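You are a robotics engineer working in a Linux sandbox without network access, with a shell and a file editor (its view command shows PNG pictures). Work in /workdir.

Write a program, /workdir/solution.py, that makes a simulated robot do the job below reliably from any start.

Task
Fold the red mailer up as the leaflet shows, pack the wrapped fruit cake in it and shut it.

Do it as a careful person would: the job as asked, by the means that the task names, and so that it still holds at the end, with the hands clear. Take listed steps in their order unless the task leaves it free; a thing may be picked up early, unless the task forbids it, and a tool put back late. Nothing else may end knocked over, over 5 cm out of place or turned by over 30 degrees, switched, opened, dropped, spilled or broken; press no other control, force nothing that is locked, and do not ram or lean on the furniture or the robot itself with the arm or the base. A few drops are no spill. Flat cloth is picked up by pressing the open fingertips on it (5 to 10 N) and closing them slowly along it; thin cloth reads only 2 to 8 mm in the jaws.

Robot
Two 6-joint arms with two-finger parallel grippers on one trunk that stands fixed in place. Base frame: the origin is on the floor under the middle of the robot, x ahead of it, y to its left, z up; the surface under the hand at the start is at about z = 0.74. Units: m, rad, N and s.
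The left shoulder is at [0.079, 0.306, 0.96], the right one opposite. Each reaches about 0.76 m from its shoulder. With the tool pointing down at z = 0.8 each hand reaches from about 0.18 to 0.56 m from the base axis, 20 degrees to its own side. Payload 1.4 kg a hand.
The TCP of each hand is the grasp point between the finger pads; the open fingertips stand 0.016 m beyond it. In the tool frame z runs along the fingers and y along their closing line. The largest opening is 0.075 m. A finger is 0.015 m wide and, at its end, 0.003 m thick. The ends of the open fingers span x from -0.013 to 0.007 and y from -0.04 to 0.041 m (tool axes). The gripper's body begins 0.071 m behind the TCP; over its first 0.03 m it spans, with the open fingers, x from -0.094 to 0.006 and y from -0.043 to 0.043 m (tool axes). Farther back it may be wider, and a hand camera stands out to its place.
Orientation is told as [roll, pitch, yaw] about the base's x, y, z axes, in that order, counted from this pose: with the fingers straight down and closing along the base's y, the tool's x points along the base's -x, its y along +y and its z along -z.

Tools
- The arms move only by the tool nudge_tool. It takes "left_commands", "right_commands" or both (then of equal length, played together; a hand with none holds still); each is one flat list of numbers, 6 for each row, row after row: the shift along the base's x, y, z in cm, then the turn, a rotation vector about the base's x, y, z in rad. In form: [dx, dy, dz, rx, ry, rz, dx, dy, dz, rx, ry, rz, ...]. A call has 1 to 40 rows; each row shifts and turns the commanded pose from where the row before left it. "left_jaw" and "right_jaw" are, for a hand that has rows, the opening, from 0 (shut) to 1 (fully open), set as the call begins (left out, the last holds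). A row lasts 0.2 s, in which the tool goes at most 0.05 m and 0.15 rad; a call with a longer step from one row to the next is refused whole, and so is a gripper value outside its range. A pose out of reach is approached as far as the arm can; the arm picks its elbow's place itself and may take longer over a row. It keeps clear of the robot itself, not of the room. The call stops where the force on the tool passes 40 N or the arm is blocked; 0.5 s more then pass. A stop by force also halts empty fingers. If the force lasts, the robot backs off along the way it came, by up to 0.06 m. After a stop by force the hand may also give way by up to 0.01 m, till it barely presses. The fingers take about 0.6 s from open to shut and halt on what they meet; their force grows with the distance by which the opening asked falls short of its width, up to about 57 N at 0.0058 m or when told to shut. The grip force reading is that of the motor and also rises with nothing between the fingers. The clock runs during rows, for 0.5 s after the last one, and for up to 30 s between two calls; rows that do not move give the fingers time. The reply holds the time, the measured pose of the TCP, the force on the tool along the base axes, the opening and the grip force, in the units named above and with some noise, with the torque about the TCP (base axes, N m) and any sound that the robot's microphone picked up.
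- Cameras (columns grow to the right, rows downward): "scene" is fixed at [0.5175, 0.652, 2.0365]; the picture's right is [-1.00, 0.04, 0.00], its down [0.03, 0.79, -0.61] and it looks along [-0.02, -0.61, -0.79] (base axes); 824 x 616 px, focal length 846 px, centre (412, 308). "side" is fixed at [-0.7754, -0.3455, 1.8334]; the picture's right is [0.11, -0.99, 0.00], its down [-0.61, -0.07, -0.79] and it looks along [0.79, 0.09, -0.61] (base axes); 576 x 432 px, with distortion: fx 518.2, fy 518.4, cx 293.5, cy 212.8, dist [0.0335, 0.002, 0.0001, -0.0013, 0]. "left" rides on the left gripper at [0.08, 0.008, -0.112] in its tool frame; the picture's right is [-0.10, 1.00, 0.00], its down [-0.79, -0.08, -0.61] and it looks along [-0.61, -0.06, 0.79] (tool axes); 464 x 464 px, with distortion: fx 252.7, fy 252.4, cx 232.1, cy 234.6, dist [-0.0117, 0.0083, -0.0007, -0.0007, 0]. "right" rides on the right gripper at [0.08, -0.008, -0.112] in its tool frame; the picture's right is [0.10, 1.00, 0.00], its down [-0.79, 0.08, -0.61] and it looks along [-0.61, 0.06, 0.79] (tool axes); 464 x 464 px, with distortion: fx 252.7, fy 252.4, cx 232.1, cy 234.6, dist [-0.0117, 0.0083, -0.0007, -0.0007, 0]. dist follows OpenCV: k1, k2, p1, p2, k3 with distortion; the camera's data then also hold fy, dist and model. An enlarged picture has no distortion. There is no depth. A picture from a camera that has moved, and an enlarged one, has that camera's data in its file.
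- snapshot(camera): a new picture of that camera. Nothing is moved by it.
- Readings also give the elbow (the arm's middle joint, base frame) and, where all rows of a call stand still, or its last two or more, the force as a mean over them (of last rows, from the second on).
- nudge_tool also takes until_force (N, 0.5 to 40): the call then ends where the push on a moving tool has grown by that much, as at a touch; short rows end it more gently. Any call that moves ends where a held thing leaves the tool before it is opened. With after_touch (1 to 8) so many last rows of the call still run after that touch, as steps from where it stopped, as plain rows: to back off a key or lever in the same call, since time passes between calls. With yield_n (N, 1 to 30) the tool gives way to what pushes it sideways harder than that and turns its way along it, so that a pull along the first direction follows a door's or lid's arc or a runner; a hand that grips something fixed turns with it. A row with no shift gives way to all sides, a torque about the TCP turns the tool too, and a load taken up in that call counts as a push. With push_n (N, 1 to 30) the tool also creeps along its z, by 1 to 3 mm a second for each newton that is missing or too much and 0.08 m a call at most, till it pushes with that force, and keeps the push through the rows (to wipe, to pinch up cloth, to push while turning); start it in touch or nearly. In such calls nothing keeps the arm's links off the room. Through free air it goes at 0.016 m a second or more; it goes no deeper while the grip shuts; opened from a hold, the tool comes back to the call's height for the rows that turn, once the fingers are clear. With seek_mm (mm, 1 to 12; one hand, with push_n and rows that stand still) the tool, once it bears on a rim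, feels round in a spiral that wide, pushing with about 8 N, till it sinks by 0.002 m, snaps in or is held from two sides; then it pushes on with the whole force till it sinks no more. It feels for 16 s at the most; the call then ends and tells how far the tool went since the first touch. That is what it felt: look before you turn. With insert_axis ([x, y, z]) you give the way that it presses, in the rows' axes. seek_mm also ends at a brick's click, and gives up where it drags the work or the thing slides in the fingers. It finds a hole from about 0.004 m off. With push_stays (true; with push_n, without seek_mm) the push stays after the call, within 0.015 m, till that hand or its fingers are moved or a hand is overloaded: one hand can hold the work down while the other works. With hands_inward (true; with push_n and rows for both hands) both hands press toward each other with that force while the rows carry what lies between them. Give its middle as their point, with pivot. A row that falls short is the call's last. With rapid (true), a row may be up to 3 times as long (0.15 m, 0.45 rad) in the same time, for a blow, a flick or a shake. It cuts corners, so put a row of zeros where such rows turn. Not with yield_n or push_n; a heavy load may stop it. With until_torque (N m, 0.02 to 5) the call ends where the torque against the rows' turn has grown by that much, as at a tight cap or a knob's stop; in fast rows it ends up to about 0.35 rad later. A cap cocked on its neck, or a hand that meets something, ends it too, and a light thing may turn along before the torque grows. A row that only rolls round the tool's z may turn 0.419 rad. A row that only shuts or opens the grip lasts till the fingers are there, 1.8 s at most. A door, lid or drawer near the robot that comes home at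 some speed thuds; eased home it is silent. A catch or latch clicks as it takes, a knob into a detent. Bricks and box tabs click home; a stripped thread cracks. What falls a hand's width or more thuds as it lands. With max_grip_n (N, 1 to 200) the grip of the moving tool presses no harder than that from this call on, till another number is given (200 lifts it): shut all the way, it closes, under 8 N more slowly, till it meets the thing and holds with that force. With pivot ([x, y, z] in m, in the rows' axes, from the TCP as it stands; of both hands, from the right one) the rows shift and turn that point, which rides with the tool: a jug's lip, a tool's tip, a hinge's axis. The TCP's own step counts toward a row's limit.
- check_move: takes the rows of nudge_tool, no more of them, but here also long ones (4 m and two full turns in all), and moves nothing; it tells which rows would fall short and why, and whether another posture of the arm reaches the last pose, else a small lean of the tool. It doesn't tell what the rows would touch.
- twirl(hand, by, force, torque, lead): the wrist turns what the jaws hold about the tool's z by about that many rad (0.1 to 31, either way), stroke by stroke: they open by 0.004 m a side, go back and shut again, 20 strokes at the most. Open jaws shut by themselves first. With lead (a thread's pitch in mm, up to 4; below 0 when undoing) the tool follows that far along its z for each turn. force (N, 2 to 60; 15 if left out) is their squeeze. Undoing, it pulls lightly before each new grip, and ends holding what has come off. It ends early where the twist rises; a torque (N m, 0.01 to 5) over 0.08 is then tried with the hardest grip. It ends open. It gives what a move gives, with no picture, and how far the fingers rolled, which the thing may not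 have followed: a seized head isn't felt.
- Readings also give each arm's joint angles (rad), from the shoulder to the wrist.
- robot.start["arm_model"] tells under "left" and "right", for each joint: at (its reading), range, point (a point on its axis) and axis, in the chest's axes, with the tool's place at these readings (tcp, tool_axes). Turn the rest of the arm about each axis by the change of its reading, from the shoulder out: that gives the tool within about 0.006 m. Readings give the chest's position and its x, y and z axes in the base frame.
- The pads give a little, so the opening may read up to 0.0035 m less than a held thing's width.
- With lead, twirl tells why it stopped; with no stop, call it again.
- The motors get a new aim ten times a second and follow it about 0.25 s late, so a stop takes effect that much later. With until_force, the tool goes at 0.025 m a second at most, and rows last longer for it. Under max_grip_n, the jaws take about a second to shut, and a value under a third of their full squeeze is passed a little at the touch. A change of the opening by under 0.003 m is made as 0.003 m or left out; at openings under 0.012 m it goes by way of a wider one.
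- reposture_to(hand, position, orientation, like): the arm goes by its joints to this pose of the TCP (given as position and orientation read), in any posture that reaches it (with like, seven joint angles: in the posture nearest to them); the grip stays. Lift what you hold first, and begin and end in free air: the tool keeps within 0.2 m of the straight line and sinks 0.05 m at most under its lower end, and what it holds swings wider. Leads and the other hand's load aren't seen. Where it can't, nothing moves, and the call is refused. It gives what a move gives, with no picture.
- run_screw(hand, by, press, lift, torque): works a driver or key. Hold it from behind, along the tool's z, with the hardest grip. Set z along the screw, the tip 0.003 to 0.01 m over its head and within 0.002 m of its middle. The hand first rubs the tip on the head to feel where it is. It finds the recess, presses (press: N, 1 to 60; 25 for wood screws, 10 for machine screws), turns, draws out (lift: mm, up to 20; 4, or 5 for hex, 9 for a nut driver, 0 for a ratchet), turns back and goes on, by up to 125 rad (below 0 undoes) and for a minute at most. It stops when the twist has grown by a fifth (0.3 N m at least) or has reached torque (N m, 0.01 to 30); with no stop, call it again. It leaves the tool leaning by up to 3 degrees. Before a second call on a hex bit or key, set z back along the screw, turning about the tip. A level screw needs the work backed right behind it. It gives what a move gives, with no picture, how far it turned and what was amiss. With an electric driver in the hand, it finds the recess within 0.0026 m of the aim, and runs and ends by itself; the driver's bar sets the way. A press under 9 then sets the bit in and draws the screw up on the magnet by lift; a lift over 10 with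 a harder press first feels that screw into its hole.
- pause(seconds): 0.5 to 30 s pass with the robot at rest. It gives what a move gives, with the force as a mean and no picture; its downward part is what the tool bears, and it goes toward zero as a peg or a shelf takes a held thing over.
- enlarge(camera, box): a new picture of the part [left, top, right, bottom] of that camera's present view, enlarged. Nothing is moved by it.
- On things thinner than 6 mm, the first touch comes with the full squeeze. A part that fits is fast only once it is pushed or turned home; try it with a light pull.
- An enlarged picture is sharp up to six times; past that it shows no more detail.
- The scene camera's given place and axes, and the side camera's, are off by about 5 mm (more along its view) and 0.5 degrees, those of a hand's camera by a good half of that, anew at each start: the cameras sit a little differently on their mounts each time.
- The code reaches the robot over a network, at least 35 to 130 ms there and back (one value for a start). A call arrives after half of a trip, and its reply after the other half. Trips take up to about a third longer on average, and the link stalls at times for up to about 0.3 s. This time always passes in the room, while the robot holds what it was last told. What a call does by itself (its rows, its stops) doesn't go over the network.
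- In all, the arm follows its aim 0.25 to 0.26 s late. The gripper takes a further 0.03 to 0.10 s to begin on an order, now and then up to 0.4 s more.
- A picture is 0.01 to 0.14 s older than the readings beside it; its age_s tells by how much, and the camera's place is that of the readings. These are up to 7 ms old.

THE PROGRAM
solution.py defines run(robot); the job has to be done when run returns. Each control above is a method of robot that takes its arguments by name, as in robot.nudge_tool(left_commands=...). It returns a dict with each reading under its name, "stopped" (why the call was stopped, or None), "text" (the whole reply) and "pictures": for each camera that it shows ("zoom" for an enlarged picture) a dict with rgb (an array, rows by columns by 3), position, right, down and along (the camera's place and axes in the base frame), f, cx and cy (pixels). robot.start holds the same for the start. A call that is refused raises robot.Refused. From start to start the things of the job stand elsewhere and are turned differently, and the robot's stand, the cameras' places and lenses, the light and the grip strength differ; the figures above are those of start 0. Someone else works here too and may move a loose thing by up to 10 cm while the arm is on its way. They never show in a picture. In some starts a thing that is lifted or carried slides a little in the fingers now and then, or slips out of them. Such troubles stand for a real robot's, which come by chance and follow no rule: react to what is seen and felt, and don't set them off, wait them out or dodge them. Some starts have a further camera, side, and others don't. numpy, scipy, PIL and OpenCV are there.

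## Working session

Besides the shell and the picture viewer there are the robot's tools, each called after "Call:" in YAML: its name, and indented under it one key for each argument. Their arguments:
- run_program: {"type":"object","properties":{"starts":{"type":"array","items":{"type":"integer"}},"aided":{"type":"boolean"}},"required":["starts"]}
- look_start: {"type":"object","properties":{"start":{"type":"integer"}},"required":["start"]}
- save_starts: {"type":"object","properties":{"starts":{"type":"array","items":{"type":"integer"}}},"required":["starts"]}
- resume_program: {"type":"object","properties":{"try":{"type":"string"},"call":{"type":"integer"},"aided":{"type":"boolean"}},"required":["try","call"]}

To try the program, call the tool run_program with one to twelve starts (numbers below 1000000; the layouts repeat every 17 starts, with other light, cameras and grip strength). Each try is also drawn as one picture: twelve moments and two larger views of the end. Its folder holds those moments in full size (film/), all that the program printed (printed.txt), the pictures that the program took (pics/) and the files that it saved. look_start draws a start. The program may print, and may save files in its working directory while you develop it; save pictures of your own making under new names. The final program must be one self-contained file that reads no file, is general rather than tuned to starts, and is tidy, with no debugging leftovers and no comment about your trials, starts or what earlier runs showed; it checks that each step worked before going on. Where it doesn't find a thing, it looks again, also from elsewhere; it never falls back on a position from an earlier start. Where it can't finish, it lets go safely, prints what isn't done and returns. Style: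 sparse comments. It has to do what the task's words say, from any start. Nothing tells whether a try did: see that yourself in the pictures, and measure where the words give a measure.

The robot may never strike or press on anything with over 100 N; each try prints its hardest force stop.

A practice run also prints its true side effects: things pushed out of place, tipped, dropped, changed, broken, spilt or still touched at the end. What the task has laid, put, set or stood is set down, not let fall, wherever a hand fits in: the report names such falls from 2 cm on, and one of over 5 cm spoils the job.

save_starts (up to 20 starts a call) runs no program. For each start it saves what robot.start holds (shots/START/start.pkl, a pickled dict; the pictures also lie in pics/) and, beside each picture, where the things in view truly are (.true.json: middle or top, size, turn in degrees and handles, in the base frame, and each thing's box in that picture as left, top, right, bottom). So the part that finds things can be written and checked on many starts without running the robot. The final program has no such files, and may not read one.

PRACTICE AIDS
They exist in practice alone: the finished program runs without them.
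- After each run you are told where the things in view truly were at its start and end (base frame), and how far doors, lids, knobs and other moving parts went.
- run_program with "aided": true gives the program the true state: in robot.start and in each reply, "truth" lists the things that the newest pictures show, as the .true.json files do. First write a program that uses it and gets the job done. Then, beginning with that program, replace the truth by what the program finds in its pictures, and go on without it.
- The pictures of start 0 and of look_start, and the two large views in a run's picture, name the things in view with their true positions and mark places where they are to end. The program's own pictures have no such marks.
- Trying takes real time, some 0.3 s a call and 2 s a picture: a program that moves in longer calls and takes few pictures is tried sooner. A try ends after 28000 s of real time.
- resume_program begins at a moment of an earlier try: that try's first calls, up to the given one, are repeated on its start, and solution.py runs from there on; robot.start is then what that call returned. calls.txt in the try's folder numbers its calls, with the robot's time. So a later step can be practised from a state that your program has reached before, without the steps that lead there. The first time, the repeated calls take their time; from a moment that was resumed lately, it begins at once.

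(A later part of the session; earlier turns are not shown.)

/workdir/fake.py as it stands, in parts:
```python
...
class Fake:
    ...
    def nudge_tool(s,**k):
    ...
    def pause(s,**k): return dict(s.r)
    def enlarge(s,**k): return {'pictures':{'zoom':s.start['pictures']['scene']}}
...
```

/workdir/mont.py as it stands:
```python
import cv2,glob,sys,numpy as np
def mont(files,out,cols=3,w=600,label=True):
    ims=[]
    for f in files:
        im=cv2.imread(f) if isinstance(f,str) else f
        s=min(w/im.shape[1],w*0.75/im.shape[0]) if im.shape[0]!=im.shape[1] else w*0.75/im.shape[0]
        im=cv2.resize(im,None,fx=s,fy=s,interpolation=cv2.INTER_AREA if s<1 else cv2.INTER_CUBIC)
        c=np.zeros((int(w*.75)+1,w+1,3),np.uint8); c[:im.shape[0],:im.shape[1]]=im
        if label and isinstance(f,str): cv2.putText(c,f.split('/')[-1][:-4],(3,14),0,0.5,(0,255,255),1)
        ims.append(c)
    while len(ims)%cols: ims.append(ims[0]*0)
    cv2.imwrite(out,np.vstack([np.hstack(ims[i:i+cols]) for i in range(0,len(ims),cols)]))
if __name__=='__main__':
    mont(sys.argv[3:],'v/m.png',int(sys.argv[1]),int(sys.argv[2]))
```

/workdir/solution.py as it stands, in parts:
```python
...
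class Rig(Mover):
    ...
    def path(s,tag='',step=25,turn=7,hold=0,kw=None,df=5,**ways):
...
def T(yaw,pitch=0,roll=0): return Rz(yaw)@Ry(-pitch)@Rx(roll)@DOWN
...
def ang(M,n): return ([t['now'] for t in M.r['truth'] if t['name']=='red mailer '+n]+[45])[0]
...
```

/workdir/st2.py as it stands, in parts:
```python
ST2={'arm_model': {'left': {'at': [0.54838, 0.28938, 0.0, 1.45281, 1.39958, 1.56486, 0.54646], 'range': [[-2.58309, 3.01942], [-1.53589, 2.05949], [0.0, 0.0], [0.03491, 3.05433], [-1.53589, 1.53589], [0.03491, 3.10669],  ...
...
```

View /workdir/v/leaf.png

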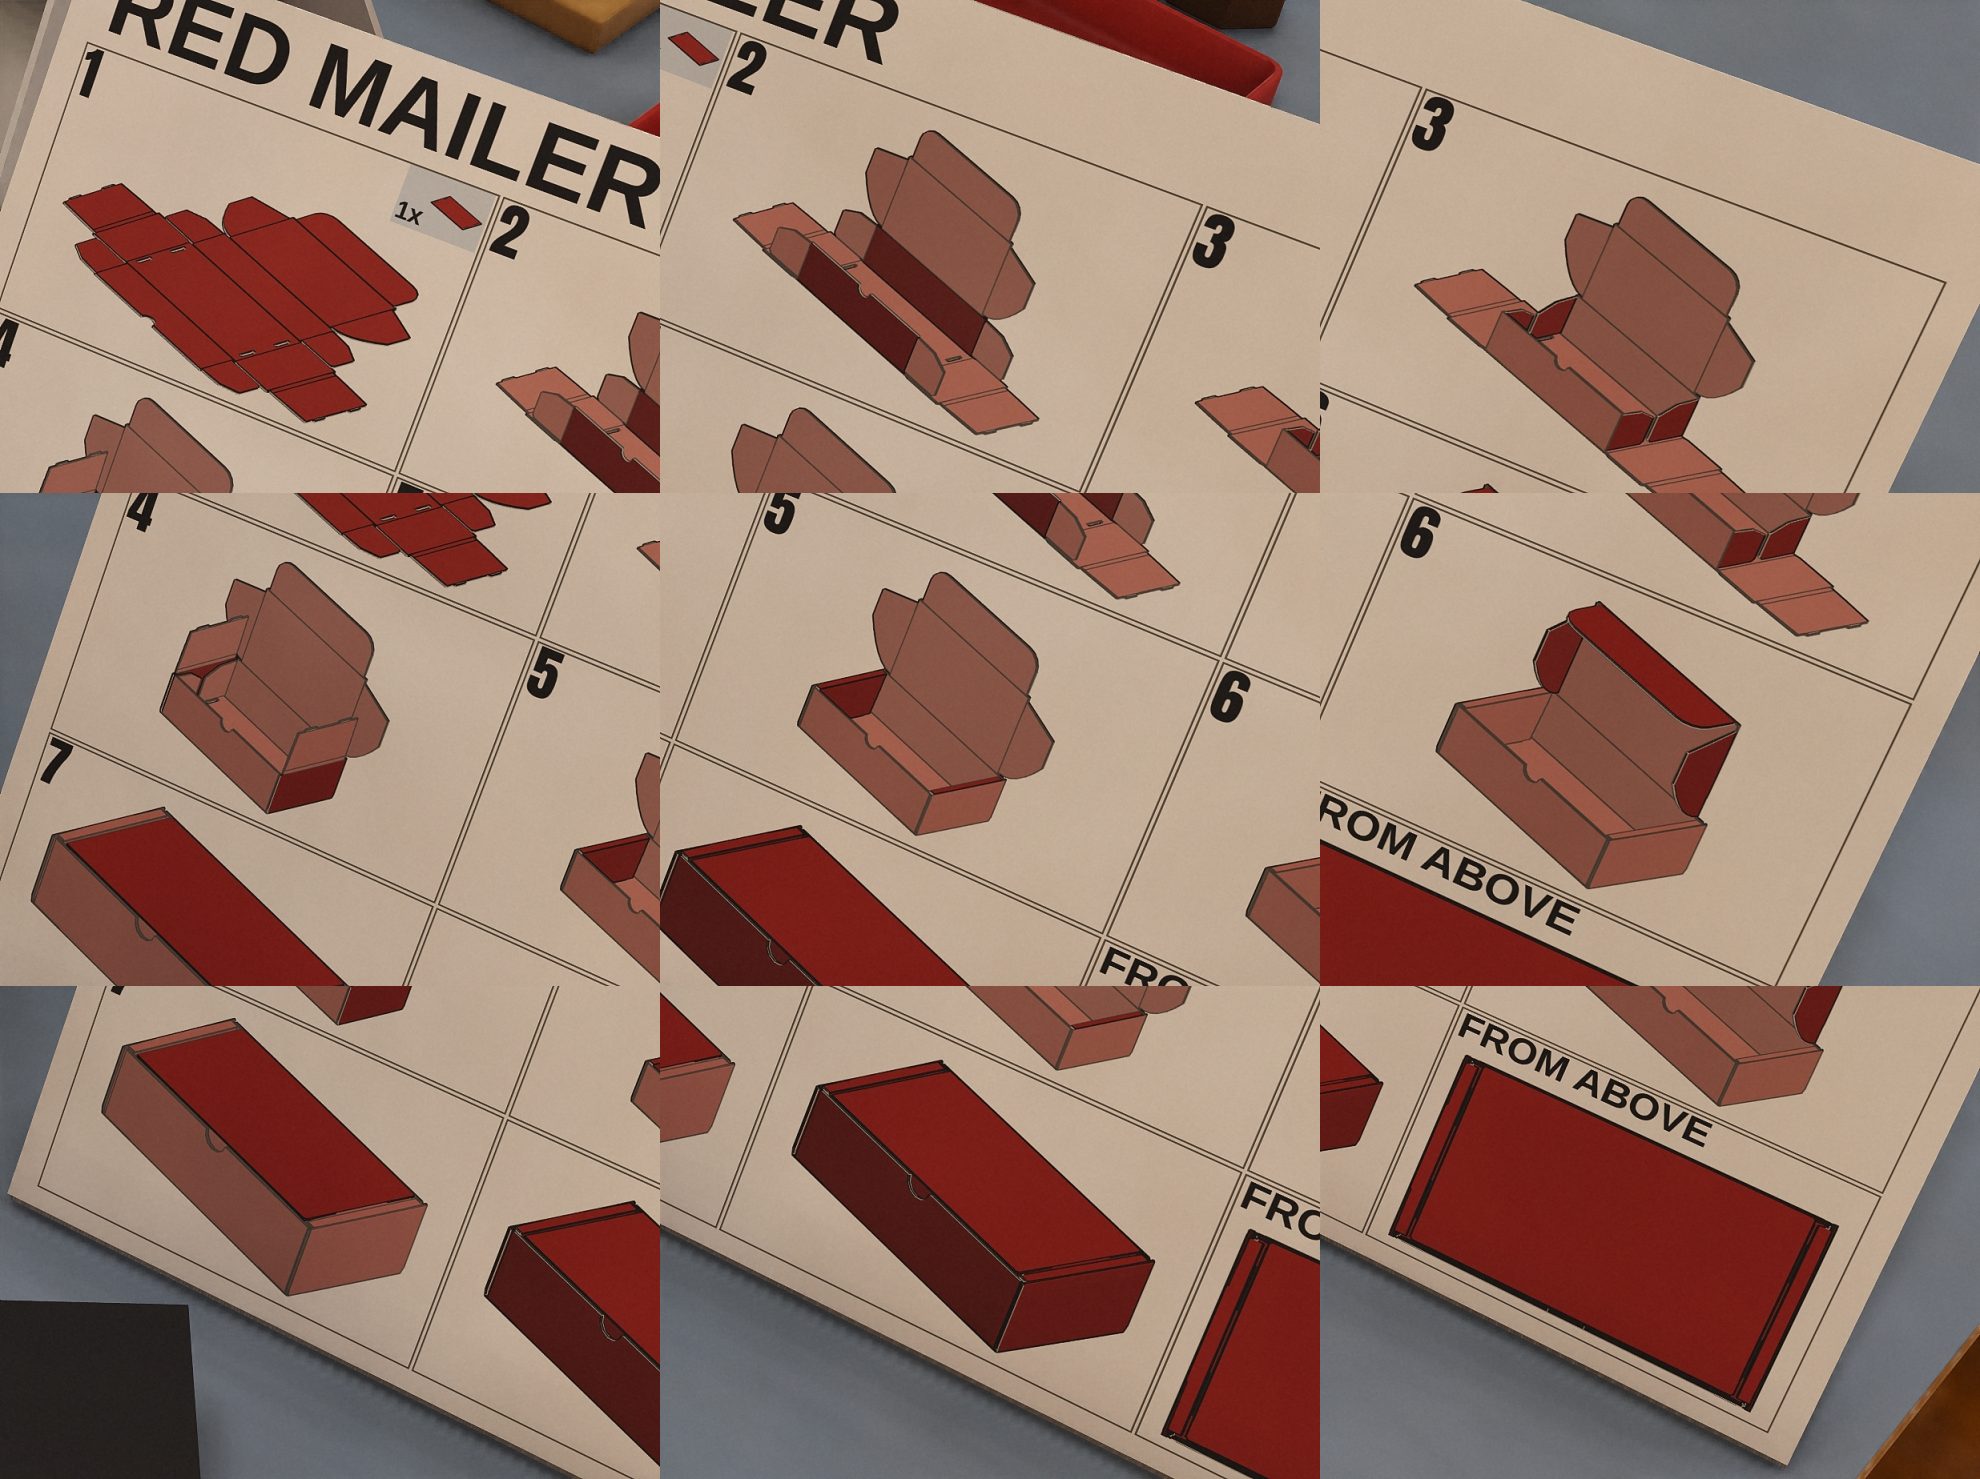

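```bash
cd /workdir && python3 -c "
import json,sys
d=json.load(open('shots/2/pics/000_scene.true.json'))
print(d.keys())
for t in d['things'][16:]: print(json.dumps(t)[:330])"; cat fing.py | head -40
```

```text
dict_keys(['time_s', 'things'])
from lib0 import *
from mont import mont
log,cal=pickle.load(open('runs/005_start2/log.pkl','rb'))
ims=[]
for i,ax in ((0,1),(1,0),(2,0),(4,1)):
    r,z=log[i]; c=z['pictures']['zoom']; p,R=pose(r,'right'); k=4
    a=np.arange(-110,110,1/k); b=np.arange(-135,30,1/k); A,B=np.meshgrid(a,b)
    L=np.zeros(A.shape+(3,)); L[...,ax]=A; L[...,2]=B
    uv=project(c,p+L@R.T/1000).astype('f4')
    im=cv2.remap(c['rgb'][...,::-1],uv[...,0],uv[...,1],cv2.INTER_LINEAR)
    im=(255*(im/255.)**0.6).astype('u1')
    for x in range(-100,101,20):
        cv2.line(im,((x+110)*k,0),((x+110)*k,999),(0,255,0) if x==0 else (0,160,160),1); cv2.putText(im,str(x),((x+110)*k,12),0,.45,(0,0,0))
    for y in range(-120,21,20):
        cv2.line(im,(0,(y+135)*k),(999,(y+135)*k),(0,255,0) if y==0 else (0,160,160),1); cv2.putText(im,str(y),(0,(y+135)*k),0,.45,(0,0,0))
    ims.append(im); print(R.T@(c['position']-p))
mont(ims,'v/m.png',2,880)
mont([x[3]['pictures'][x[0]]['rgb'][...,::-1].copy() for x in cal[:10]],'v/m2.png',5,380)
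```

```bash
cd /workdir && mkdir -p old && mv e*.py old/ && cat > k1.py <<'EOF'
"""Folds the red mailer, packs the fruit cake and shuts the lid.

Hand poses are those of the fingertips, in mm and degrees, in the mailer's frame:
origin on the table under the middle of its floor, x toward the lid, y to the left.
"""
import cv2
import numpy as np
from scipy.spatial.transform import Rotation

LEFT, RIGHT = 1, -1
SIDES = (LEFT, RIGHT)
NAME = {LEFT: 'left', RIGHT: 'right'}
JOINTS = [0, 1, 3, 4, 5, 6]
STIFFNESS = np.array([250, 300, 350, 22, 14, 10.0])
STRETCHED = np.array([0, 0, np.pi / 2, 0, np.pi / 2, 0])
DOWN = np.diag([-1.0, 1, -1])
X, Y, Z = np.eye(3)
TIP = 16.0
JAWS = 75.0


class Trouble(Exception):
    pass


def rot(vector):
    return cv2.Rodrigues(np.array(vector, float))[0]


def turn(axis, degrees):
    return rot(np.asarray(axis) * np.radians(degrees))


def rotvec(matrix):
    return Rotation.from_matrix(matrix).as_rotvec()


def heading(degrees):
    return turn(Z, degrees)[:, 0]


def hand(side, boom, lean=0.0, toward=90.0):
    """Tool axes with the camera boom at an azimuth and the hand leaning toward another; mirrored for RIGHT."""
    return turn(heading(side * toward + 90), lean) @ turn(Z, side * boom - 180) @ DOWN


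def push(force, at=(0, 0, 0)):
    """The wrench of a force that the hand exerts at an offset from its fingertips."""
    return np.r_[force, np.cross(np.asarray(at) / 1000, force)]


class Arm:
    """Kinematics in the base frame (mm), with the joint offsets that the calibration finds."""

    def __init__(self, start, side):
        model, chest = start['arm_model'][NAME[side]], np.array(start['chest position'])
        axes = np.array(model['axis'])[JOINTS]
        self.zero = np.array(model['at'])[JOINTS]
        self.limits = np.array(model['range'])[JOINTS]
        self.points = (np.array(model['point'])[JOINTS] + chest) * 1000
        self.axes = axes / np.linalg.norm(axes, axis=1)[:, None]
        self.tcp = (np.array(model['tcp']) + chest) * 1000
        self.tool = Rotation.from_matrix(np.array(model['tool_axes']).T).as_matrix()
        self.tcp, self.tool, self.points, self.axes = self.chain(STRETCHED)
        self.zero = STRETCHED
        self.offsets = np.zeros(6)
        self.mount = np.zeros(6)

    def chain(self, q):
        R, t, points, axes = np.eye(3), np.zeros(3), [], []
        for point, axis, angle in zip(self.points, self.axes, q - self.zero):
            point, axis = R @ point + t, R @ axis
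            points.append(point)
            axes.append(axis)
            step = rot(axis * angle)
            R, t = step @ R, step @ (t - point) + point
        return R @ self.tcp + t, R @ self.tool, np.array(points), np.array(axes)

    def give(self, q, tip, wrench):
        """How far the soft joints yield while the fingertips exert a wrench."""
        _, _, points, axes = self.chain(q)
        return (np.cross(axes, (tip - points) / 1000) @ wrench[:3] + axes @ wrench[3:]) / STIFFNESS

    def solve(self, tip, R):
        """Joint angles that put the fingertips there, or None."""
        P, sign = self.points, np.sign(self.axes.sum(1))
        knuckle = np.array([P[4, 0], P[0, 1], P[5, 2]])
        whole = R @ self.tool.T
        wrist = tip - R[:, 2] * TIP - whole @ (self.tcp - knuckle) - P[0]
        swing = np.arctan2(wrist[1], wrist[0])
        pitch, yaw, roll = Rotation.from_matrix(rot(-swing * Z) @ whole).as_euler('YZX')
        upper, fore, last = (complex(v[2], v[0]) for v in (P[2] - P[1], P[3] - P[2], knuckle - P[3]))
        span = complex(wrist[2] + P[0, 2] - P[1, 2], np.hypot(*wrist[:2]) + P[0, 0] - P[1, 0]) - last * np.exp(1j * pitch)
        cosine = (abs(span) ** 2 - abs(upper) ** 2 - abs(fore) ** 2) / (2 * abs(upper) * abs(fore))
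        if abs(cosine) > 0.985:
            return None
        elbow = np.arccos(cosine) - np.angle(fore / upper)
        shoulder = np.angle(span / (upper + fore * np.exp(1j * elbow)))
        q = sign * [swing, shoulder, elbow, (pitch - shoulder - elbow + np.pi) % (2 * np.pi) - np.pi, yaw, roll] + STRETCHED
        return q if self.margin(q - self.offsets) > 0 else None

    def margin(self, q):
        return min((q - self.limits[:, 0]).min(), (self.limits[:, 1] - q).min())


def mirrored(points):
    return [(x, -y) for x, y in points]


def symmetric(points):
    return points + mirrored(points)[::-1]


def blank():
    """The panels of the die-cut card: parent, a point of the crease, the crease's axis, outline."""
    panels = {
        'floor': (None, (0, 0), Z, symmetric([(-61.5, 108.2), (61.5, 108.2)])),
        'front': ('floor', (-61.5, 0), Y, symmetric([(-114, 3), (-118, 9), (-124, 10.6), (-124, 105), (-61.5, 105)])),
        'back': ('floor', (61.5, 0), -Y, symmetric([(61.5, 105), (124.6, 105)])),
        'lid': ('back', (124.6, 0), -Y, symmetric([(124.6, 96.6), (243.6, 96.6)])),
        'flap': ('lid', (243.6, 0), -Y, symmetric([(243.6, 91.6), (277, 91.6), (286, 90), (293, 85), (297.5, 78), (299, 70)])),
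    }
    ear = [(64.3, 105), (64.3, 157), (68, 161), (106.5, 161), (120.3, 136), (122, 105)]
    inner = [(58.7, 178), (55.8, 237.5), (44, 237.5), (42, 240.5), (22, 240.5), (20, 237.5)]
    wing = [(127, 96.6), (128, 104), (133, 115), (143, 126), (158, 138), (177, 149.7), (218, 149.7), (236.5, 96.6)]
    for s in SIDES:
        for name, parent, crease, outline in (
                ('front ear', 'front', 105, [(-x, y) for x, y in ear]),
                ('back ear', 'back', 105, ear),
                ('outer', 'floor', 108.2, [(-62.7, 108.2), (-62.7, 171.3), (62.7, 171.3), (62.7, 108.2)]),
                ('rim', ('outer', s), 171.3, [(-58.7, 171.3), (-58.7, 178), (58.7, 178), (58.7, 171.3)]),
                ('inner', ('rim', s), 178, inner + [(-x, y) for x, y in inner[::-1]]),
                ('wing', 'lid', 96.6, wing)):
            panels[name, s] = (parent, (0, s * crease), s * X, outline if s > 0 else mirrored(outline))
    return panels


PANELS = blank()
CARD = 3.0


def placement(panel, angles):
    """Rotation and shift that take a point of the flat card to where the folds have brought it."""
    parent, crease, axis, _ = PANELS[panel]
    if parent is None:
        return np.eye(3), np.zeros(3)
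    R, t = placement(parent, angles)
    fold, crease = turn(axis, angles.get(panel, 0)), np.r_[crease, CARD / 2]
    return R @ fold, R @ (crease - fold @ crease) + t


def on(panel, point, angles):
    R, t = placement(panel, angles)
    return np.asarray(point, float) @ R.T + t


class Hands:
    """Moves both hands along paths given in the mailer's frame."""

    def __init__(self, robot, start):
        self.robot, self.reply = robot, robot.start
        self.arms = {s: Arm(start, s) for s in SIDES}
        self.origin, self.axes = np.array([0, 0, 740.0]), np.eye(3)
        self.sync()

    def read(self, side, what):
        return self.reply[f'{NAME[side]}_{what}']

    def joints(self, side):
        return np.array(self.read(side, 'joint angles'))[JOINTS]

    def opening(self, side):
        return self.read(side, 'opening') * 1000

    def tip(self, side):
        arm = self.arms[side]
        tcp, R = arm.chain(self.joints(side) + arm.offsets)[:2]
        return self.axes.T @ (tcp + TIP * R[:, 2] - self.origin), self.axes.T @ R

    def sync(self):
        self.sent = {s: (np.array(self.read(s, 'position')) * 1000,
                         Rotation.from_euler('xyz', self.read(s, 'orientation')).as_matrix() @ DOWN) for s in SIDES}
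        self.aim = {s: (*self.tip(s), np.zeros(6)) for s in SIDES}

    def set_frame(self, origin, yaw):
        axes = turn(Z, yaw)
        change, shift = axes.T @ self.axes, axes.T @ (self.origin - origin)
        self.aim = {s: (change @ p + shift, change @ R, np.r_[change @ w[:3], change @ w[3:]])
                    for s, (p, R, w) in self.aim.items()}
        self.origin, self.axes = np.array(origin, float), axes

    def solve(self, side, point, R):
        return self.arms[side].solve(self.origin + self.axes @ point, self.axes @ R)

    def command(self, side, point, R, wrench):
        arm, q = self.arms[side], self.solve(side, point, R)
        if q is None:
            raise Trouble(f'the {NAME[side]} hand cannot reach {np.round(point)}')
        wrench = np.r_[self.axes @ wrench[:3], self.axes @ wrench[3:]]
        return arm.chain(q - arm.offsets + arm.give(q, self.origin + self.axes @ point, wrench))[:2]

    def rows(self, side, path, step):
        rows, sent, (p0, R0, w0) = [], self.sent[side], self.aim[side]
        for p, R, *wrench in path:
            p, R = p0 if p is None else np.array(p, float), R0 if R is None else R
            w, spin = np.r_[wrench[0], 0, 0, 0][:6] if wrench else np.zeros(6), rotvec(R @ R0.T)
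            count = int(max(np.linalg.norm(p - p0) / step, np.linalg.norm(spin) / min(0.13, step / 120),
                            np.linalg.norm((w - w0)[:3]) / 5)) + 1
            for f in np.arange(1, count + 1) / count:
                new = self.command(side, p0 + f * (p - p0), rot(f * spin) @ R0, w0 + f * (w - w0))
                row = np.r_[(new[0] - sent[0]) / 10, rotvec(new[1] @ sent[1].T)]
                parts = int(max(np.linalg.norm(row[:3]) / 4.9, np.linalg.norm(row[3:]) / 0.148)) + 1
                rows += [(row / parts).tolist()] * parts
                sent = new
            p0, R0, w0 = p, R, w
        return rows, sent, (p0, R0, w0)

    def move(self, paths, step=40, hold=0, jaws=None, **options):
        """Runs a path of (point, axes[, wrench]) for one hand or both; None keeps the point or axes."""
        plans = {s: self.rows(s, path, step) for s, path in paths.items()}
        count = max(len(plan[0]) for plan in plans.values()) + hold
        for s, (_, sent, aim) in plans.items():
            self.sent[s], self.aim[s] = sent, aim
            if jaws is not None:
                options[f'{NAME[s]}_jaw'] = float(np.clip(jaws / JAWS, 0, 1))
        for first in range(0, count, 40):
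            for s, (rows, _, _) in plans.items():
                options[f'{NAME[s]}_commands'] = sum((rows + [[0.0] * 6] * count)[first:min(count, first + 40)], [])
            self.reply = self.robot.nudge_tool(**options)
            if self.reply['stopped'] or 'out of reach' in self.reply['text']:
                self.sync()
                raise Trouble(self.reply['stopped'] or 'an arm fell short of its aim')

    def go(self, side, *path, **options):
        self.move({side: path}, **options)

    def grip(self, side, opening, force=200, hold=4):
        self.go(side, self.aim[side], jaws=opening, hold=hold, max_grip_n=force)

    def wait(self, seconds):
        self.reply = self.robot.pause(seconds=seconds)
EOF
cat > dev.py <<'EOF'


import pickle, os
DQ={RIGHT:np.radians([-0.6,1.2,-1.5,2.2,1.4,-1.4]),LEFT:np.radians([0,-0.8,1.8,-1.8,-0.3,4.2])}
TN={'front wall':'front','back wall':'back','lid':'lid','tuck flap':'flap'}
for _s in SIDES:
    for _a,_b in (('front ear','front ear'),('back ear','back ear'),('outer wall','outer'),('wall top','rim'),('inner wall','inner'),('lid wing','wing')): TN[NAME[_s]+' '+_a]=(_b,_s)
def sn(k): return k[:2] if isinstance(k,str) else 'RL'[k[1]>0]+(k[0][0]+'e' if 'ear' in k[0] else k[0][0])
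def f1(v): return '['+' '.join('%.1f'%x for x in v)+']'
def f0(v): return '['+' '.join('%d'%round(x) for x in v)+']'
def project0(c,P):
    d=np.asarray(P)/1000-c['position']; z=d@c['along']
    return np.stack([d@c['right']/z*c['f']+c['cx'],d@c['down']/z*c['f']+c['cy']],-1)
class Dev(Hands):
    def __init__(s,robot,cen=None,psi=0,dq=DQ):
        s.st=robot.start if 'arm_model' in robot.start else ST2
        Hands.__init__(s,robot,s.st); s.ang={}; s.shown={}; s.cake=None
        for k in SIDES: s.arms[k].offsets=dq[k]
        s.sync()
        if cen is not None: s.set_frame(np.r_[cen,740],psi)
        s.note()
    def note(s):
        for t in s.reply.get('truth',[]):
            if t['name']=='red mailer': s.box=(np.array(t['centre'])*1000,t['yaw']+90,t['tilt'])
            elif 'cake' in t['name']: s.cake=(np.array(t['centre'])*1000,t['yaw'],t['tilt'])
            elif t['name'][11:] in TN: s.ang[TN[t['name'][11:]]]=t['now']
    def rebase(s):
        s.note()
        if hasattr(s,'box'): s.set_frame(np.r_[s.box[0][:2],740],s.box[1])
    def move(s,paths,tag=None,**k):
        try: Hands.move(s,paths,**k)
        except Trouble as e:
            s.say('TROUBLE %s %s'%(tag,e),paths); raise
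        s.note()
        if tag: s.say(tag,paths)
        elif s.extra(): print(s.extra())
    def extra(s):
        return ''.join(' <'+l[:150]+'>' for l in s.reply['text'].split('\n') if l and not l.startswith(('t:','left_','right_','left joints','right joints','chest','stops so','stopped')))
    def say(s,tag,hs=()):
        s.note(); o=tag
        for h in hs: o+=' %s%s e%s F%s w%.1f/%.0f'%(NAME[h][0],f0(s.tip(h)[0]),f0(s.tip(h)[0]-s.aim[h][0]),f0(s.axes.T@s.reply.get(NAME[h]+'_mean force',s.read(h,'ft_force'))),s.opening(h),s.read(h,'grasp_force'))
        if hasattr(s,'box'):
            b='box%s %.0f/%s'%(f0(s.axes.T@(s.box[0]-s.origin)),s.box[1]-np.degrees(rotvec(s.axes)[2]),s.box[2])
            if b!=s.shown.get('box'): o+=' '+b; s.shown['box']=b
        for k,v in s.ang.items():
            if abs(v-s.shown.get(k,0))>1.5: o+=' %s=%d'%(sn(k),round(v)); s.shown[k]=v
        print(o+s.extra())
    def look(s,p=(0,0,30),w=260,cam='scene'):
        u,v=project0(s.st['pictures'][cam],s.origin+s.axes@np.array(p))
        return s.robot.enlarge(camera=cam,box=[int(u-w*2/3),int(v-w/2),int(u+w*2/3),int(v+w/2)])
EOF
cat > b.sh <<'EOF'
cat k1.py st2.py dev.py "$@" > solution.py
EOF
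cat > /tmp/t.py <<'EOF'
import sys; sys.path.insert(0,'/workdir')
from k1 import *
import pickle
st=pickle.load(open('/workdir/shots/2/start.pkl','rb'))
rng=np.random.default_rng(0)
for s in SIDES:
    a=Arm(st,s); print(np.round(a.points,1),np.round(a.axes,3),a.tcp)
    err=[]
    for i in range(500):
        q=rng.uniform([-1,-.3,.5,-1.5,.3,-2],[1,1.5,2.6,1.5,2.8,2]); p,R,P,A=a.chain(q); q2=a.solve(p+TIP*R[:,2],R)
        err.append(np.nan if q2 is None else np.abs(q2-q).max())
    err=np.array(err); print(np.isnan(err).mean(),np.nanmedian(err),np.nanpercentile(err,90))
    q=np.array(st[NAME[s]+'_joint angles'])[JOINTS]; print(a.chain(q)[0],st[NAME[s]+'_position'])
print(hand(LEFT,180),hand(LEFT,90,30,90),hand(RIGHT,90,30,90))
EOF
python3 /tmp/t.py; cut -c1-2000 st2.py | grep -o "'pictures.*" | cut -c1-700
```

```text
[[  60.   300.   919. ]
 [  80.   300.   959.9]
 [  80.   300.  1223.9]
 [ 325.   300.  1283.9]
 [ 399.   300.  1323.4]
 [ 434.3  300.  1284. ]] [[ 0.  0. -1.]
 [ 0.  1.  0.]
 [ 0.  1. -0.]
 [ 0.  1. -0.]
 [ 0. -0.  1.]
 [-1.  0. -0.]] [ 565.35168117  300.03464923 1239.89844312]
0.002 0.00012371510119302265 0.0003104413720828702
[311.75167517 118.62640525 990.0826329 ] [0.3116, 0.1186, 0.9902]
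[[  60.  -300.   919. ]
 [  80.  -300.   959.9]
 [  80.  -299.9 1223.9]
 [ 325.  -299.9 1283.9]
 [ 399.  -300.  1323.4]
 [ 434.3 -300.1 1283.9]] [[ 0.  0.  1.]
 [ 0.  1.  0.]
 [ 0.  1.  0.]
 [ 0.  1.  0.]
 [ 0. -0. -1.]
 [ 1. -0. -0.]] [ 565.31330318 -300.01016759 1239.88019649]
0.002 0.00016160556096628254 0.0003826850656000857
[ 308.08672039 -129.19895853  991.18768042] [0.3081, -0.1292, 0.9911]
[[-1.  0.  0.]
 [ 0.  1.  0.]
 [ 0.  0. -1.]] [[-7.76394960e-17  1.00000000e+00 -6.12323400e-17]
 [ 8.66025404e-01  3.66216059e-17 -5.00000000e-01]
 [-5.00000000e-01 -9.18485099e-17 -8.66025404e-01]] [[ 1.83697020e-16 -1.00000000e+00  0.00000000e+00]
 [-8.66025404e-01 -1.59086286e-16  5.00000000e-01]
 [-5.00000000e-01 -9.18485099e-17 -8.66025404e-01]]
'pictures': {'scene': {'position': [0.9935, -0.0817, 1.6642], 'right': [-0.0026, 1.0, 0.0], 'down': [0.8257, 0.0022, -0.5642], 'along': [-0.5642, -0.0015, -0.8257], 'f': 672.5, 'cx': 412.0, 'cy': 308.0, 'age_s': 0.07}, 'right': {'position': [0.227, -0.1382, 1.1031], 'right': [-0.099, 0.9951, 0.0064], 'down': [0.787, 0.0745, 0.6125], 'along': [0.6089, 0.0657, -0.7904], 'f': 252.7, 'cx': 232.1, 'cy': 234.6, 'fy': 252.4, 'dist': 
```

```bash
cd /workdir
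cat > s1.py <<'EOF'


def unit(v):
    return np.asarray(v, float) / np.linalg.norm(v)


def at(side, x, y, z):
    return np.array([x, side * y, z], float)


def park(M, *sides):
    M.move({s: [(np.r_[M.aim[s][0][:2], max(M.aim[s][0][2], 130)], None), (at(s, -70, 230, 230), hand(s, 150))] for s in sides})


def press(M, side, point, R, force=20, offset=(0, 0, 0)):
    """Comes down on the card and keeps leaning on it."""
    point = np.array(point, float)
    M.go(side, (point + 14 * Z, R))
    M.go(side, (point + 3 * Z, R), (point, R, push(-force * Z, offset)), step=4, hold=1, tag='press')


def release(M, side, height=110):
    point, R, _ = M.aim[side]
    M.go(side, (point + 3 * Z, R), (point + 15 * Z, R), (np.r_[point[:2], height], R))


def pinch(M, side, inner, across, R, top=32):
    """One finger pins the card beside a crease, the other takes the flap's edge; rolling the hand bends it up."""
    axis = np.cross(across, Z)

    def pose(shift, z, width, tilt, force=0, share=1):
        roll = turn(axis, tilt)
        middle = roll @ across * (width / 2 + 1.5)
        return np.r_[inner, z] + across * shift + middle, roll @ R, push(-force * Z, -middle * share)

    M.go(side, pose(0, 40, JAWS, -2), jaws=JAWS, max_grip_n=200)
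    M.go(side, pose(0, 9, JAWS, -2))
    M.go(side, pose(0, 2, JAWS, -2), pose(0, 2, JAWS, -2, 14, 0.5), step=3, hold=1)
    M.go(side, pose(0, 2, 71, -2, 14, 0.5), hold=6, jaws=0, max_grip_n=7.5, tag='shut')
    width = M.opening(side)
    M.go(side, pose(0, 1, width, -1, 24))
    M.go(side, pose(1, 1, width, -1, 24), pose(2, 0, width, top / 2, 25), pose(2, -1, width, top, 25),
         step=6, hold=3, jaws=0, max_grip_n=9, tag='roll')
    M.go(side, pose(2, 0, M.opening(side), top - 20, 20), step=8)
    M.go(side, pose(2, 0, JAWS, top - 20, 12), hold=2, jaws=JAWS)
    M.go(side, pose(1, 3, JAWS, top - 20), pose(0, 10, JAWS, top - 20), pose(0, 70, JAWS, 0), tag='pinched')


def front_wall(M, top=150):
    R = hand(LEFT, 90, 30)

    def finger(angle, force=3.5):
        angles = {'front': angle}
        normal, along = placement('front', angles)[0][:, 2], placement('front', angles)[0][:, 0]
        if angle < 90:
            edge = on('front', (-124, 55, 0), angles)
            point = edge - (4, 0, min(12, edge[2] - 7))
        else:
            point = on('front', (-112, 55, -4), angles)
        return point, R, push(force * (normal + along * np.interp(angle, [20, 70], [0.7, 0])))

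    M.move({RIGHT: [((20, -35, 70), hand(RIGHT, 180, 25))], LEFT: [((-135, 55, 90), R)]}, jaws=0, max_grip_n=200)
    press(M, RIGHT, (20, -35, 2), None, 22)
    start = finger(M.ang['front'], 0)[0]
    M.go(LEFT, (start - (9, 0, -20), R), (start - (9, 0, 0), R), (start, R), step=10)
    M.go(LEFT, (start, R, 3.5 * X), hold=1, tag='edge')
    for a0, a1 in ((20, 50), (60, 90), (100, 120), (130, top)):
        M.go(LEFT, *[finger(a) for a in np.linspace(a0, a1, 4)], tag='arc')
    M.look((-30, 0, 30), 200)
    M.wait(10); M.say('held', SIDES)
    M.go(LEFT, *[finger(a, f) for a, f in ((140, 2), (125, 1.5), (110, 1), (95, 0), (80, 0), (68, 0))], tag='off')
    M.move({s: [(M.aim[s][0] + 3 * Z, None), (np.r_[M.aim[s][0][:2], 100], None)] for s in SIDES}, tag='front done')
EOF
cat > x1.py <<'EOF'


def run(robot):
    M = Dev(robot, (370, -50), 0)
    park(M, LEFT, RIGHT)
    c = np.array([632 - 370, 167 + 50, 14.]); R = hand(LEFT, 200, 30, 200)
    M.go(LEFT, (c + 80 * Z, R), (c, R), jaws=JAWS, hold=2, tag='at cake')
    M.grip(LEFT, 0, 5, hold=8); M.say('grip', [LEFT])
    d = np.array([250, 340, 14.]); R2 = hand(LEFT, 185, 30, 185)
    M.go(LEFT, (c + 25 * Z, R), (d + 25 * Z, R2), step=20, hold=1, tag='carry'); print(M.cake)
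    M.go(LEFT, (d, R2), step=8, hold=1, tag='down')
    M.grip(LEFT, JAWS); M.go(LEFT, (d + 90 * Z, R2)); print(M.cake)
    for k in range(2):
        M.note(); c, psi = (M.box[0] - M.origin, M.box[1]) if hasattr(M, 'box') else (np.array([0, -15, 0.]), -27)
        def spot(s, f, z, P=0):
            return turn(Z, psi * (1 - f)) @ at(s, 0, 95, z) + np.r_[c[:2], 0] * (1 - f), turn(Z, psi * (1 - f)) @ hand(s, 150, 15), (0, 0, -P)
        M.move({s: [spot(s, 0, 60), spot(s, 0, 12)] for s in SIDES}, jaws=0)
        M.move({s: [spot(s, 0, 4), spot(s, 0, 2, 6)] for s in SIDES}, step=4, tag='pressed')
        M.move({s: [spot(s, f, 2, 6) for f in np.linspace(0.1, 1, 10)] for s in SIDES}, hold=2, tag='dragged')
        M.move({s: [spot(s, 1, 5), spot(s, 1, 60)] for s in SIDES}, tag='up')
    M.rebase(); park(M, LEFT)
    pinch(M, RIGHT, (-54, -45), -X, hand(RIGHT, 90))
    M.rebase(); M.ang.setdefault('front', 13)
    front_wall(M)
EOF
sh b.sh s1.py x1.py && python3 fake.py 2
```

```text
at cake l[262 217 14] e[0 0 0] F[0 0 1] w75.0/0
grip l[262 217 14] e[0 0 0] F[0 0 1] w60.0/0
carry l[250 340 39] e[0 0 0] F[0 0 1] w60.0/0
None
down l[250 340 14] e[0 0 0] F[0 0 1] w60.0/0
None
pressed l[44 72 -3] e[1 3 -5] F[0 0 1] w0.0/0 r[-45 -104 -1] e[-1 -4 -3] F[0 0 -1] w0.0/0
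dragged l[0 99 -2] e[0 4 -4] F[0 0 1] w0.0/0 r[0 -98 -1] e[0 -3 -3] F[0 0 -1] w0.0/0
up l[0 95 60] e[0 0 0] F[0 0 1] w0.0/0 r[0 -95 60] e[0 0 0] F[0 0 -1] w0.0/0
pressed l[44 72 -3] e[1 3 -5] F[0 0 1] w0.0/0 r[-45 -104 -1] e[-1 -4 -3] F[0 0 -1] w0.0/0
dragged l[0 99 -2] e[0 4 -4] F[0 0 1] w0.0/0 r[0 -98 -1] e[0 -3 -3] F[0 0 -1] w0.0/0
up l[0 95 60] e[0 0 0] F[0 0 1] w0.0/0 r[0 -95 60] e[0 0 0] F[0 0 -1] w0.0/0
shut r[-100 -42 -6] e[-9 3 -6] F[0 0 -1] w60.0/0
roll r[-62 -34 -10] e[21 11 -26] F[0 0 -1] w60.0/0
pinched r[-93 -45 70] e[0 0 0] F[0 0 -1] w75.0/0
press r[20 -61 -20] e[0 -26 -22] F[0 0 -1] w60.0/0 fr=13
edge l[-115 54 9] e[12 -1 2] F[0 0 1] w60.0/0
arc l[-94 52 40] e[12 -3 3] F[0 0 1] w60.0/0
arc l[-54 54 54] e[13 -1 2] F[0 0 1] w60.0/0
arc l[-31 57 48] e[10 2 0] F[0 0 1] w60.0/0
arc l[-16 58 30] e[5 3 -2] F[0 0 1] w60.0/0
held l[-16 58 30] e[5 3 -2] F[0 0 1] w60.0/0 r[20 -61 -20] e[0 -26 -22] F[0 0 -1] w60.0/0
off l[-90 55 47] e[0 0 0] F[0 0 1] w60.0/0
front done l[-90 55 100] e[0 0 0] F[0 0 1] w60.0/0 r[20 -35 100] e[0 0 0] F[0 0 -1] w60.0/0
```

Call:
run_program:
  starts: [2]
  aided: true

```text
start 2: the program ran to its end; ended at 83 s after 38 calls; force stops 0; side effects: none; picture: runs/028_start2/film.png
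truly, at the start (base frame, m): red mailer middle [0.37, -0.065, 0.741], turned -117.0 degrees; wrapped fruit cake middle [0.632, 0.167, 0.759], turned 20.0 degrees; red mailer inside top [0.374, -0.066, 0.743], turned -117.0 degrees; red mailer left front ear middle [0.35, 0.095, 0.741], turned to -0.0 degrees (shut 90.0, open 0.0); red mailer right outer wall middle [0.306, -0.189, 0.741], turned to 0.0 degrees (shut 90.0, open 0.0); red mailer right front ear middle [0.228, -0.14, 0.741], turned to -0.0 degrees (shut 90.0, open 0.0); red mailer right wall top middle [0.29, -0.22, 0.741], turned to 0.0 degrees (shut 90.0, open 0.0); red mailer front wall middle [0.288, -0.022, 0.741], turned to 0.0 degrees (shut 90.0, open 0.0); red mailer right inner wall middle [0.275, -0.25, 0.741], turned to 0.0 degrees (shut 90.0, open 0.0); red mailer right back ear middle [0.391, -0.224, 0.741], turned to 0.0 degrees (shut 90.0, open 0.0); red mailer left outer wall middle [0.435, 0.06, 0.741], turned to 0.0 degrees (shut 90.0, open 0.0); red mailer left wall top middle [0.451, 0.091, 0.741], turned to 0.0 degrees (shut 90.0, open 0.0); red mailer back wall middle [0.453, -0.107, 0.741], turned to -0.0 degrees (shut 90.0, open 0.0); red mailer left inner wall middle [0.466, 0.121, 0.741], turned to 0.0 degrees (shut 90.0, open 0.0); red mailer right lid wing middle [0.48, -0.256, 0.741], turned to 0.0 degrees (shut 90.0, open 0.0); red mailer lid middle [0.534, -0.149, 0.741], turned to -0.0 degrees (shut 90.0, open 0.0)
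truly, at the end (base frame, m): red mailer middle [0.365, -0.055, 0.741], turned -102.0 degrees; wrapped fruit cake middle [0.613, 0.293, 0.759], turned 5.0 degrees; red mailer inside top [0.369, -0.055, 0.743], turned -102.0 degrees; red mailer front wall middle [0.275, -0.035, 0.744], turned to 4.8 degrees (shut 90.0, open 0.0); red mailer left front ear middle [0.304, 0.094, 0.744], turned to 0.0 degrees (shut 90.0, open 0.0); red mailer back wall middle [0.456, -0.074, 0.741], turned to -0.0 degrees (shut 90.0, open 0.0); red mailer right outer wall middle [0.336, -0.191, 0.742], turned to 0.0 degrees (shut 90.0, open 0.0); red mailer right back ear middle [0.427, -0.203, 0.742], turned to 0.0 degrees (shut 90.0, open 0.0); red mailer left outer wall middle [0.395, 0.082, 0.742], turned to 0.0 degrees (shut 90.0, open 0.0); red mailer right wall top middle [0.328, -0.225, 0.742], turned to 0.0 degrees (shut 90.0, open 0.0); red mailer right front ear middle [0.248, -0.164, 0.744], turned to 0.0 degrees (shut 90.0, open 0.0); red mailer left wall top middle [0.403, 0.116, 0.742], turned to -0.0 degrees (shut 90.0, open 0.0); red mailer right inner wall middle [0.321, -0.259, 0.742], turned to 0.0 degrees (shut 90.0, open 0.0); red mailer lid middle [0.546, -0.094, 0.742], turned to 0.0 degrees (shut 90.0, open 0.0); red mailer left inner wall middle [0.41, 0.15, 0.742], turned to -0.0 degrees (shut 90.0, open 0.0); red mailer right lid wing middle [0.521, -0.212, 0.742], turned to 0.1 degrees (shut 90.0, open 0.0)
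truly, parts that move: red mailer left front ear turns from 90 (shut) to 0 (open) degrees: -0 at the start, -0 to -0 on the way, 0 at the end; red mailer right outer wall turns from 90 (shut) to 0 (open) degrees: 0 at the start, 0 to 0.1 on the way, 0 at the end; red mailer right front ear turns from 90 (shut) to 0 (open) degrees: -0 at the start, -0 to -0 on the way, 0 at the end; red mailer right wall top turns from 90 (shut) to 0 (open) degrees: 0 at the start, 0 to 0 on the way, 0 at the end; red mailer front wall turns from 90 (shut) to 0 (open) degrees: 0 at the start, 0 to 4.8 on the way, 4.8 at the end; red mailer right inner wall turns from 90 (shut) to 0 (open) degrees: 0 at the start, 0 to 0 on the way, 0 at the end; red mailer right back ear turns from 90 (shut) to 0 (open) degrees: 0 at the start, 0 to 0 on the way, 0 at the end; red mailer left outer wall turns from 90 (shut) to 0 (open) degrees: 0 at the start, 0 to 0.1 on the way, 0 at the end
at cake l[263 215 16] e[1 -2 2] F[0 0 0] w75.0/0 box[0 -15 1] -27/0
grip l[264 215 14] e[2 -2 0] F[1 -1 1] w55.2/7
carry l[242 341 32] e[-8 1 -7] F[1 0 -4] w55.2/7
(array([611., 295., 777.]), 6.0, 2)
down l[243 340 12] e[-7 0 -2] F[-1 1 2] w55.0/5
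(array([613., 293., 759.]), 5.0, 0)
pressed l[43 70 2] e[0 0 0] F[-1 1 7] w0.0/43 r[-44 -102 2] e[-1 -2 0] F[1 -1 9] w0.0/43
dragged l[20 85 3] e[20 -10 1] F[5 -1 8] w0.0/43 r[-12 -100 1] e[-12 -5 -1] F[-2 -1 3] w0.0/43 box[1 -9 1] -17/0
up l[0 95 60] e[0 0 0] F[1 0 -1] w0.0/42 r[-1 -95 58] e[-1 0 -2] F[1 -1 -1] w0.0/43 box[-2 -8 2] -16/0
pressed l[25 85 2] e[1 1 0] F[1 0 8] w0.0/43 r[-29 -101 1] e[-1 -2 -1] F[0 -2 7] w0.0/43 box[-2 -8 1] -16/0
dragged l[17 88 2] e[17 -7 0] F[4 -1 8] w0.0/43 r[-12 -99 1] e[-12 -4 -1] F[-3 -1 3] w0.0/43 box[0 -7 1] -13/0
up l[-1 95 60] e[-1 0 0] F[2 -1 0] w0.0/43 r[-1 -94 58] e[-1 1 -2] F[0 -1 0] w0.0/43 box[-2 -6 2] -12/0
shut r[-94 -45 -1] e[-3 0 -1] F[-1 1 14] w65.6/8 box[0 0 2] 0/0
roll r[-77 -47 6] e[8 -2 -11] F[0 0 12] w25.3/0 box[-2 1 2] -1/0 fr=3
pinched r[-93 -47 69] e[0 -2 -1] F[0 1 -1] w74.9/0 box[-3 0 2] 0/0
press r[18 -41 -3] e[-2 -6 -5] F[-1 -2 24] w0.0/42 box[0 0 1] 0/0
edge l[-125 55 8] e[3 0 1] F[-3 2 0] w0.0/43
arc l[-95 52 40] e[12 -3 3] F[-1 0 0] w0.0/43
arc l[-55 54 54] e[12 -1 2] F[-2 0 0] w0.0/43
arc l[-31 57 50] e[10 2 2] F[-2 0 0] w0.0/43
arc l[-16 58 31] e[4 3 -1] F[-3 1 1] w0.0/43
held l[-16 58 31] e[4 3 -1] F[-1 0 0] w0.0/43 r[17 -41 -3] e[-3 -6 -5] F[0 -2 24] w0.0/41
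off l[-91 54 48] e[-1 -1 1] F[2 0 -1] w0.0/43
front done l[-92 54 101] e[-2 -1 1] F[2 1 -1] w0.0/43 r[20 -37 99] e[0 -2 -1] F[0 0 -1] w0.0/42
```

```bash
cd /workdir && cat runs/028_start2/calls.txt | cut -c1-110; ls runs/028_start2 runs/028_start2/film runs/028_start2/pics
```

```text
1 1.8 s nudge_tool
2 5.2 s nudge_tool
3 9.0 s nudge_tool
4 11.7 s nudge_tool
5 13.3 s nudge_tool
6 15.1 s nudge_tool
7 16.3 s nudge_tool
8 19.3 s nudge_tool
9 20.9 s nudge_tool
10 23.9 s nudge_tool
11 25.4 s nudge_tool
12 27.0 s nudge_tool
13 28.6 s nudge_tool
14 31.6 s nudge_tool
15 33.0 s nudge_tool
16 35.0 s nudge_tool
17 37.1 s nudge_tool
18 37.9 s nudge_tool
19 39.9 s nudge_tool
20 41.9 s nudge_tool
21 43.1 s nudge_tool
22 47.0 s nudge_tool
23 48.8 s nudge_tool
24 50.2 s nudge_tool
25 52.0 s nudge_tool
26 55.2 s nudge_tool
27 56.2 s nudge_tool
28 58.7 s nudge_tool
29 61.5 s nudge_tool
30 62.5 s nudge_tool
31 63.9 s nudge_tool
32 65.3 s nudge_tool
33 66.7 s nudge_tool
34 68.1 s nudge_tool
35 68.2 s enlarge
36 78.8 s pause
37 80.6 s nudge_tool
38 82.9 s nudge_tool
runs/028_start2:
calls.txt
film
film.png
pics
printed.txt
solution.py

runs/028_start2/film:
00_0s.png
01_5s.png
02_12s.png
03_25s.png
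04_32s.png
05_37s.png
06_43s.png
07_49s.png
08_55s.png
09_67s.png
10_79s.png
11_83s.png

runs/028_start2/pics:
000_left.json
000_left.png
000_right.json
000_right.png
000_scene.json
000_scene.png
000_side.json
000_side.png
046_zoom.json
046_zoom.png
```

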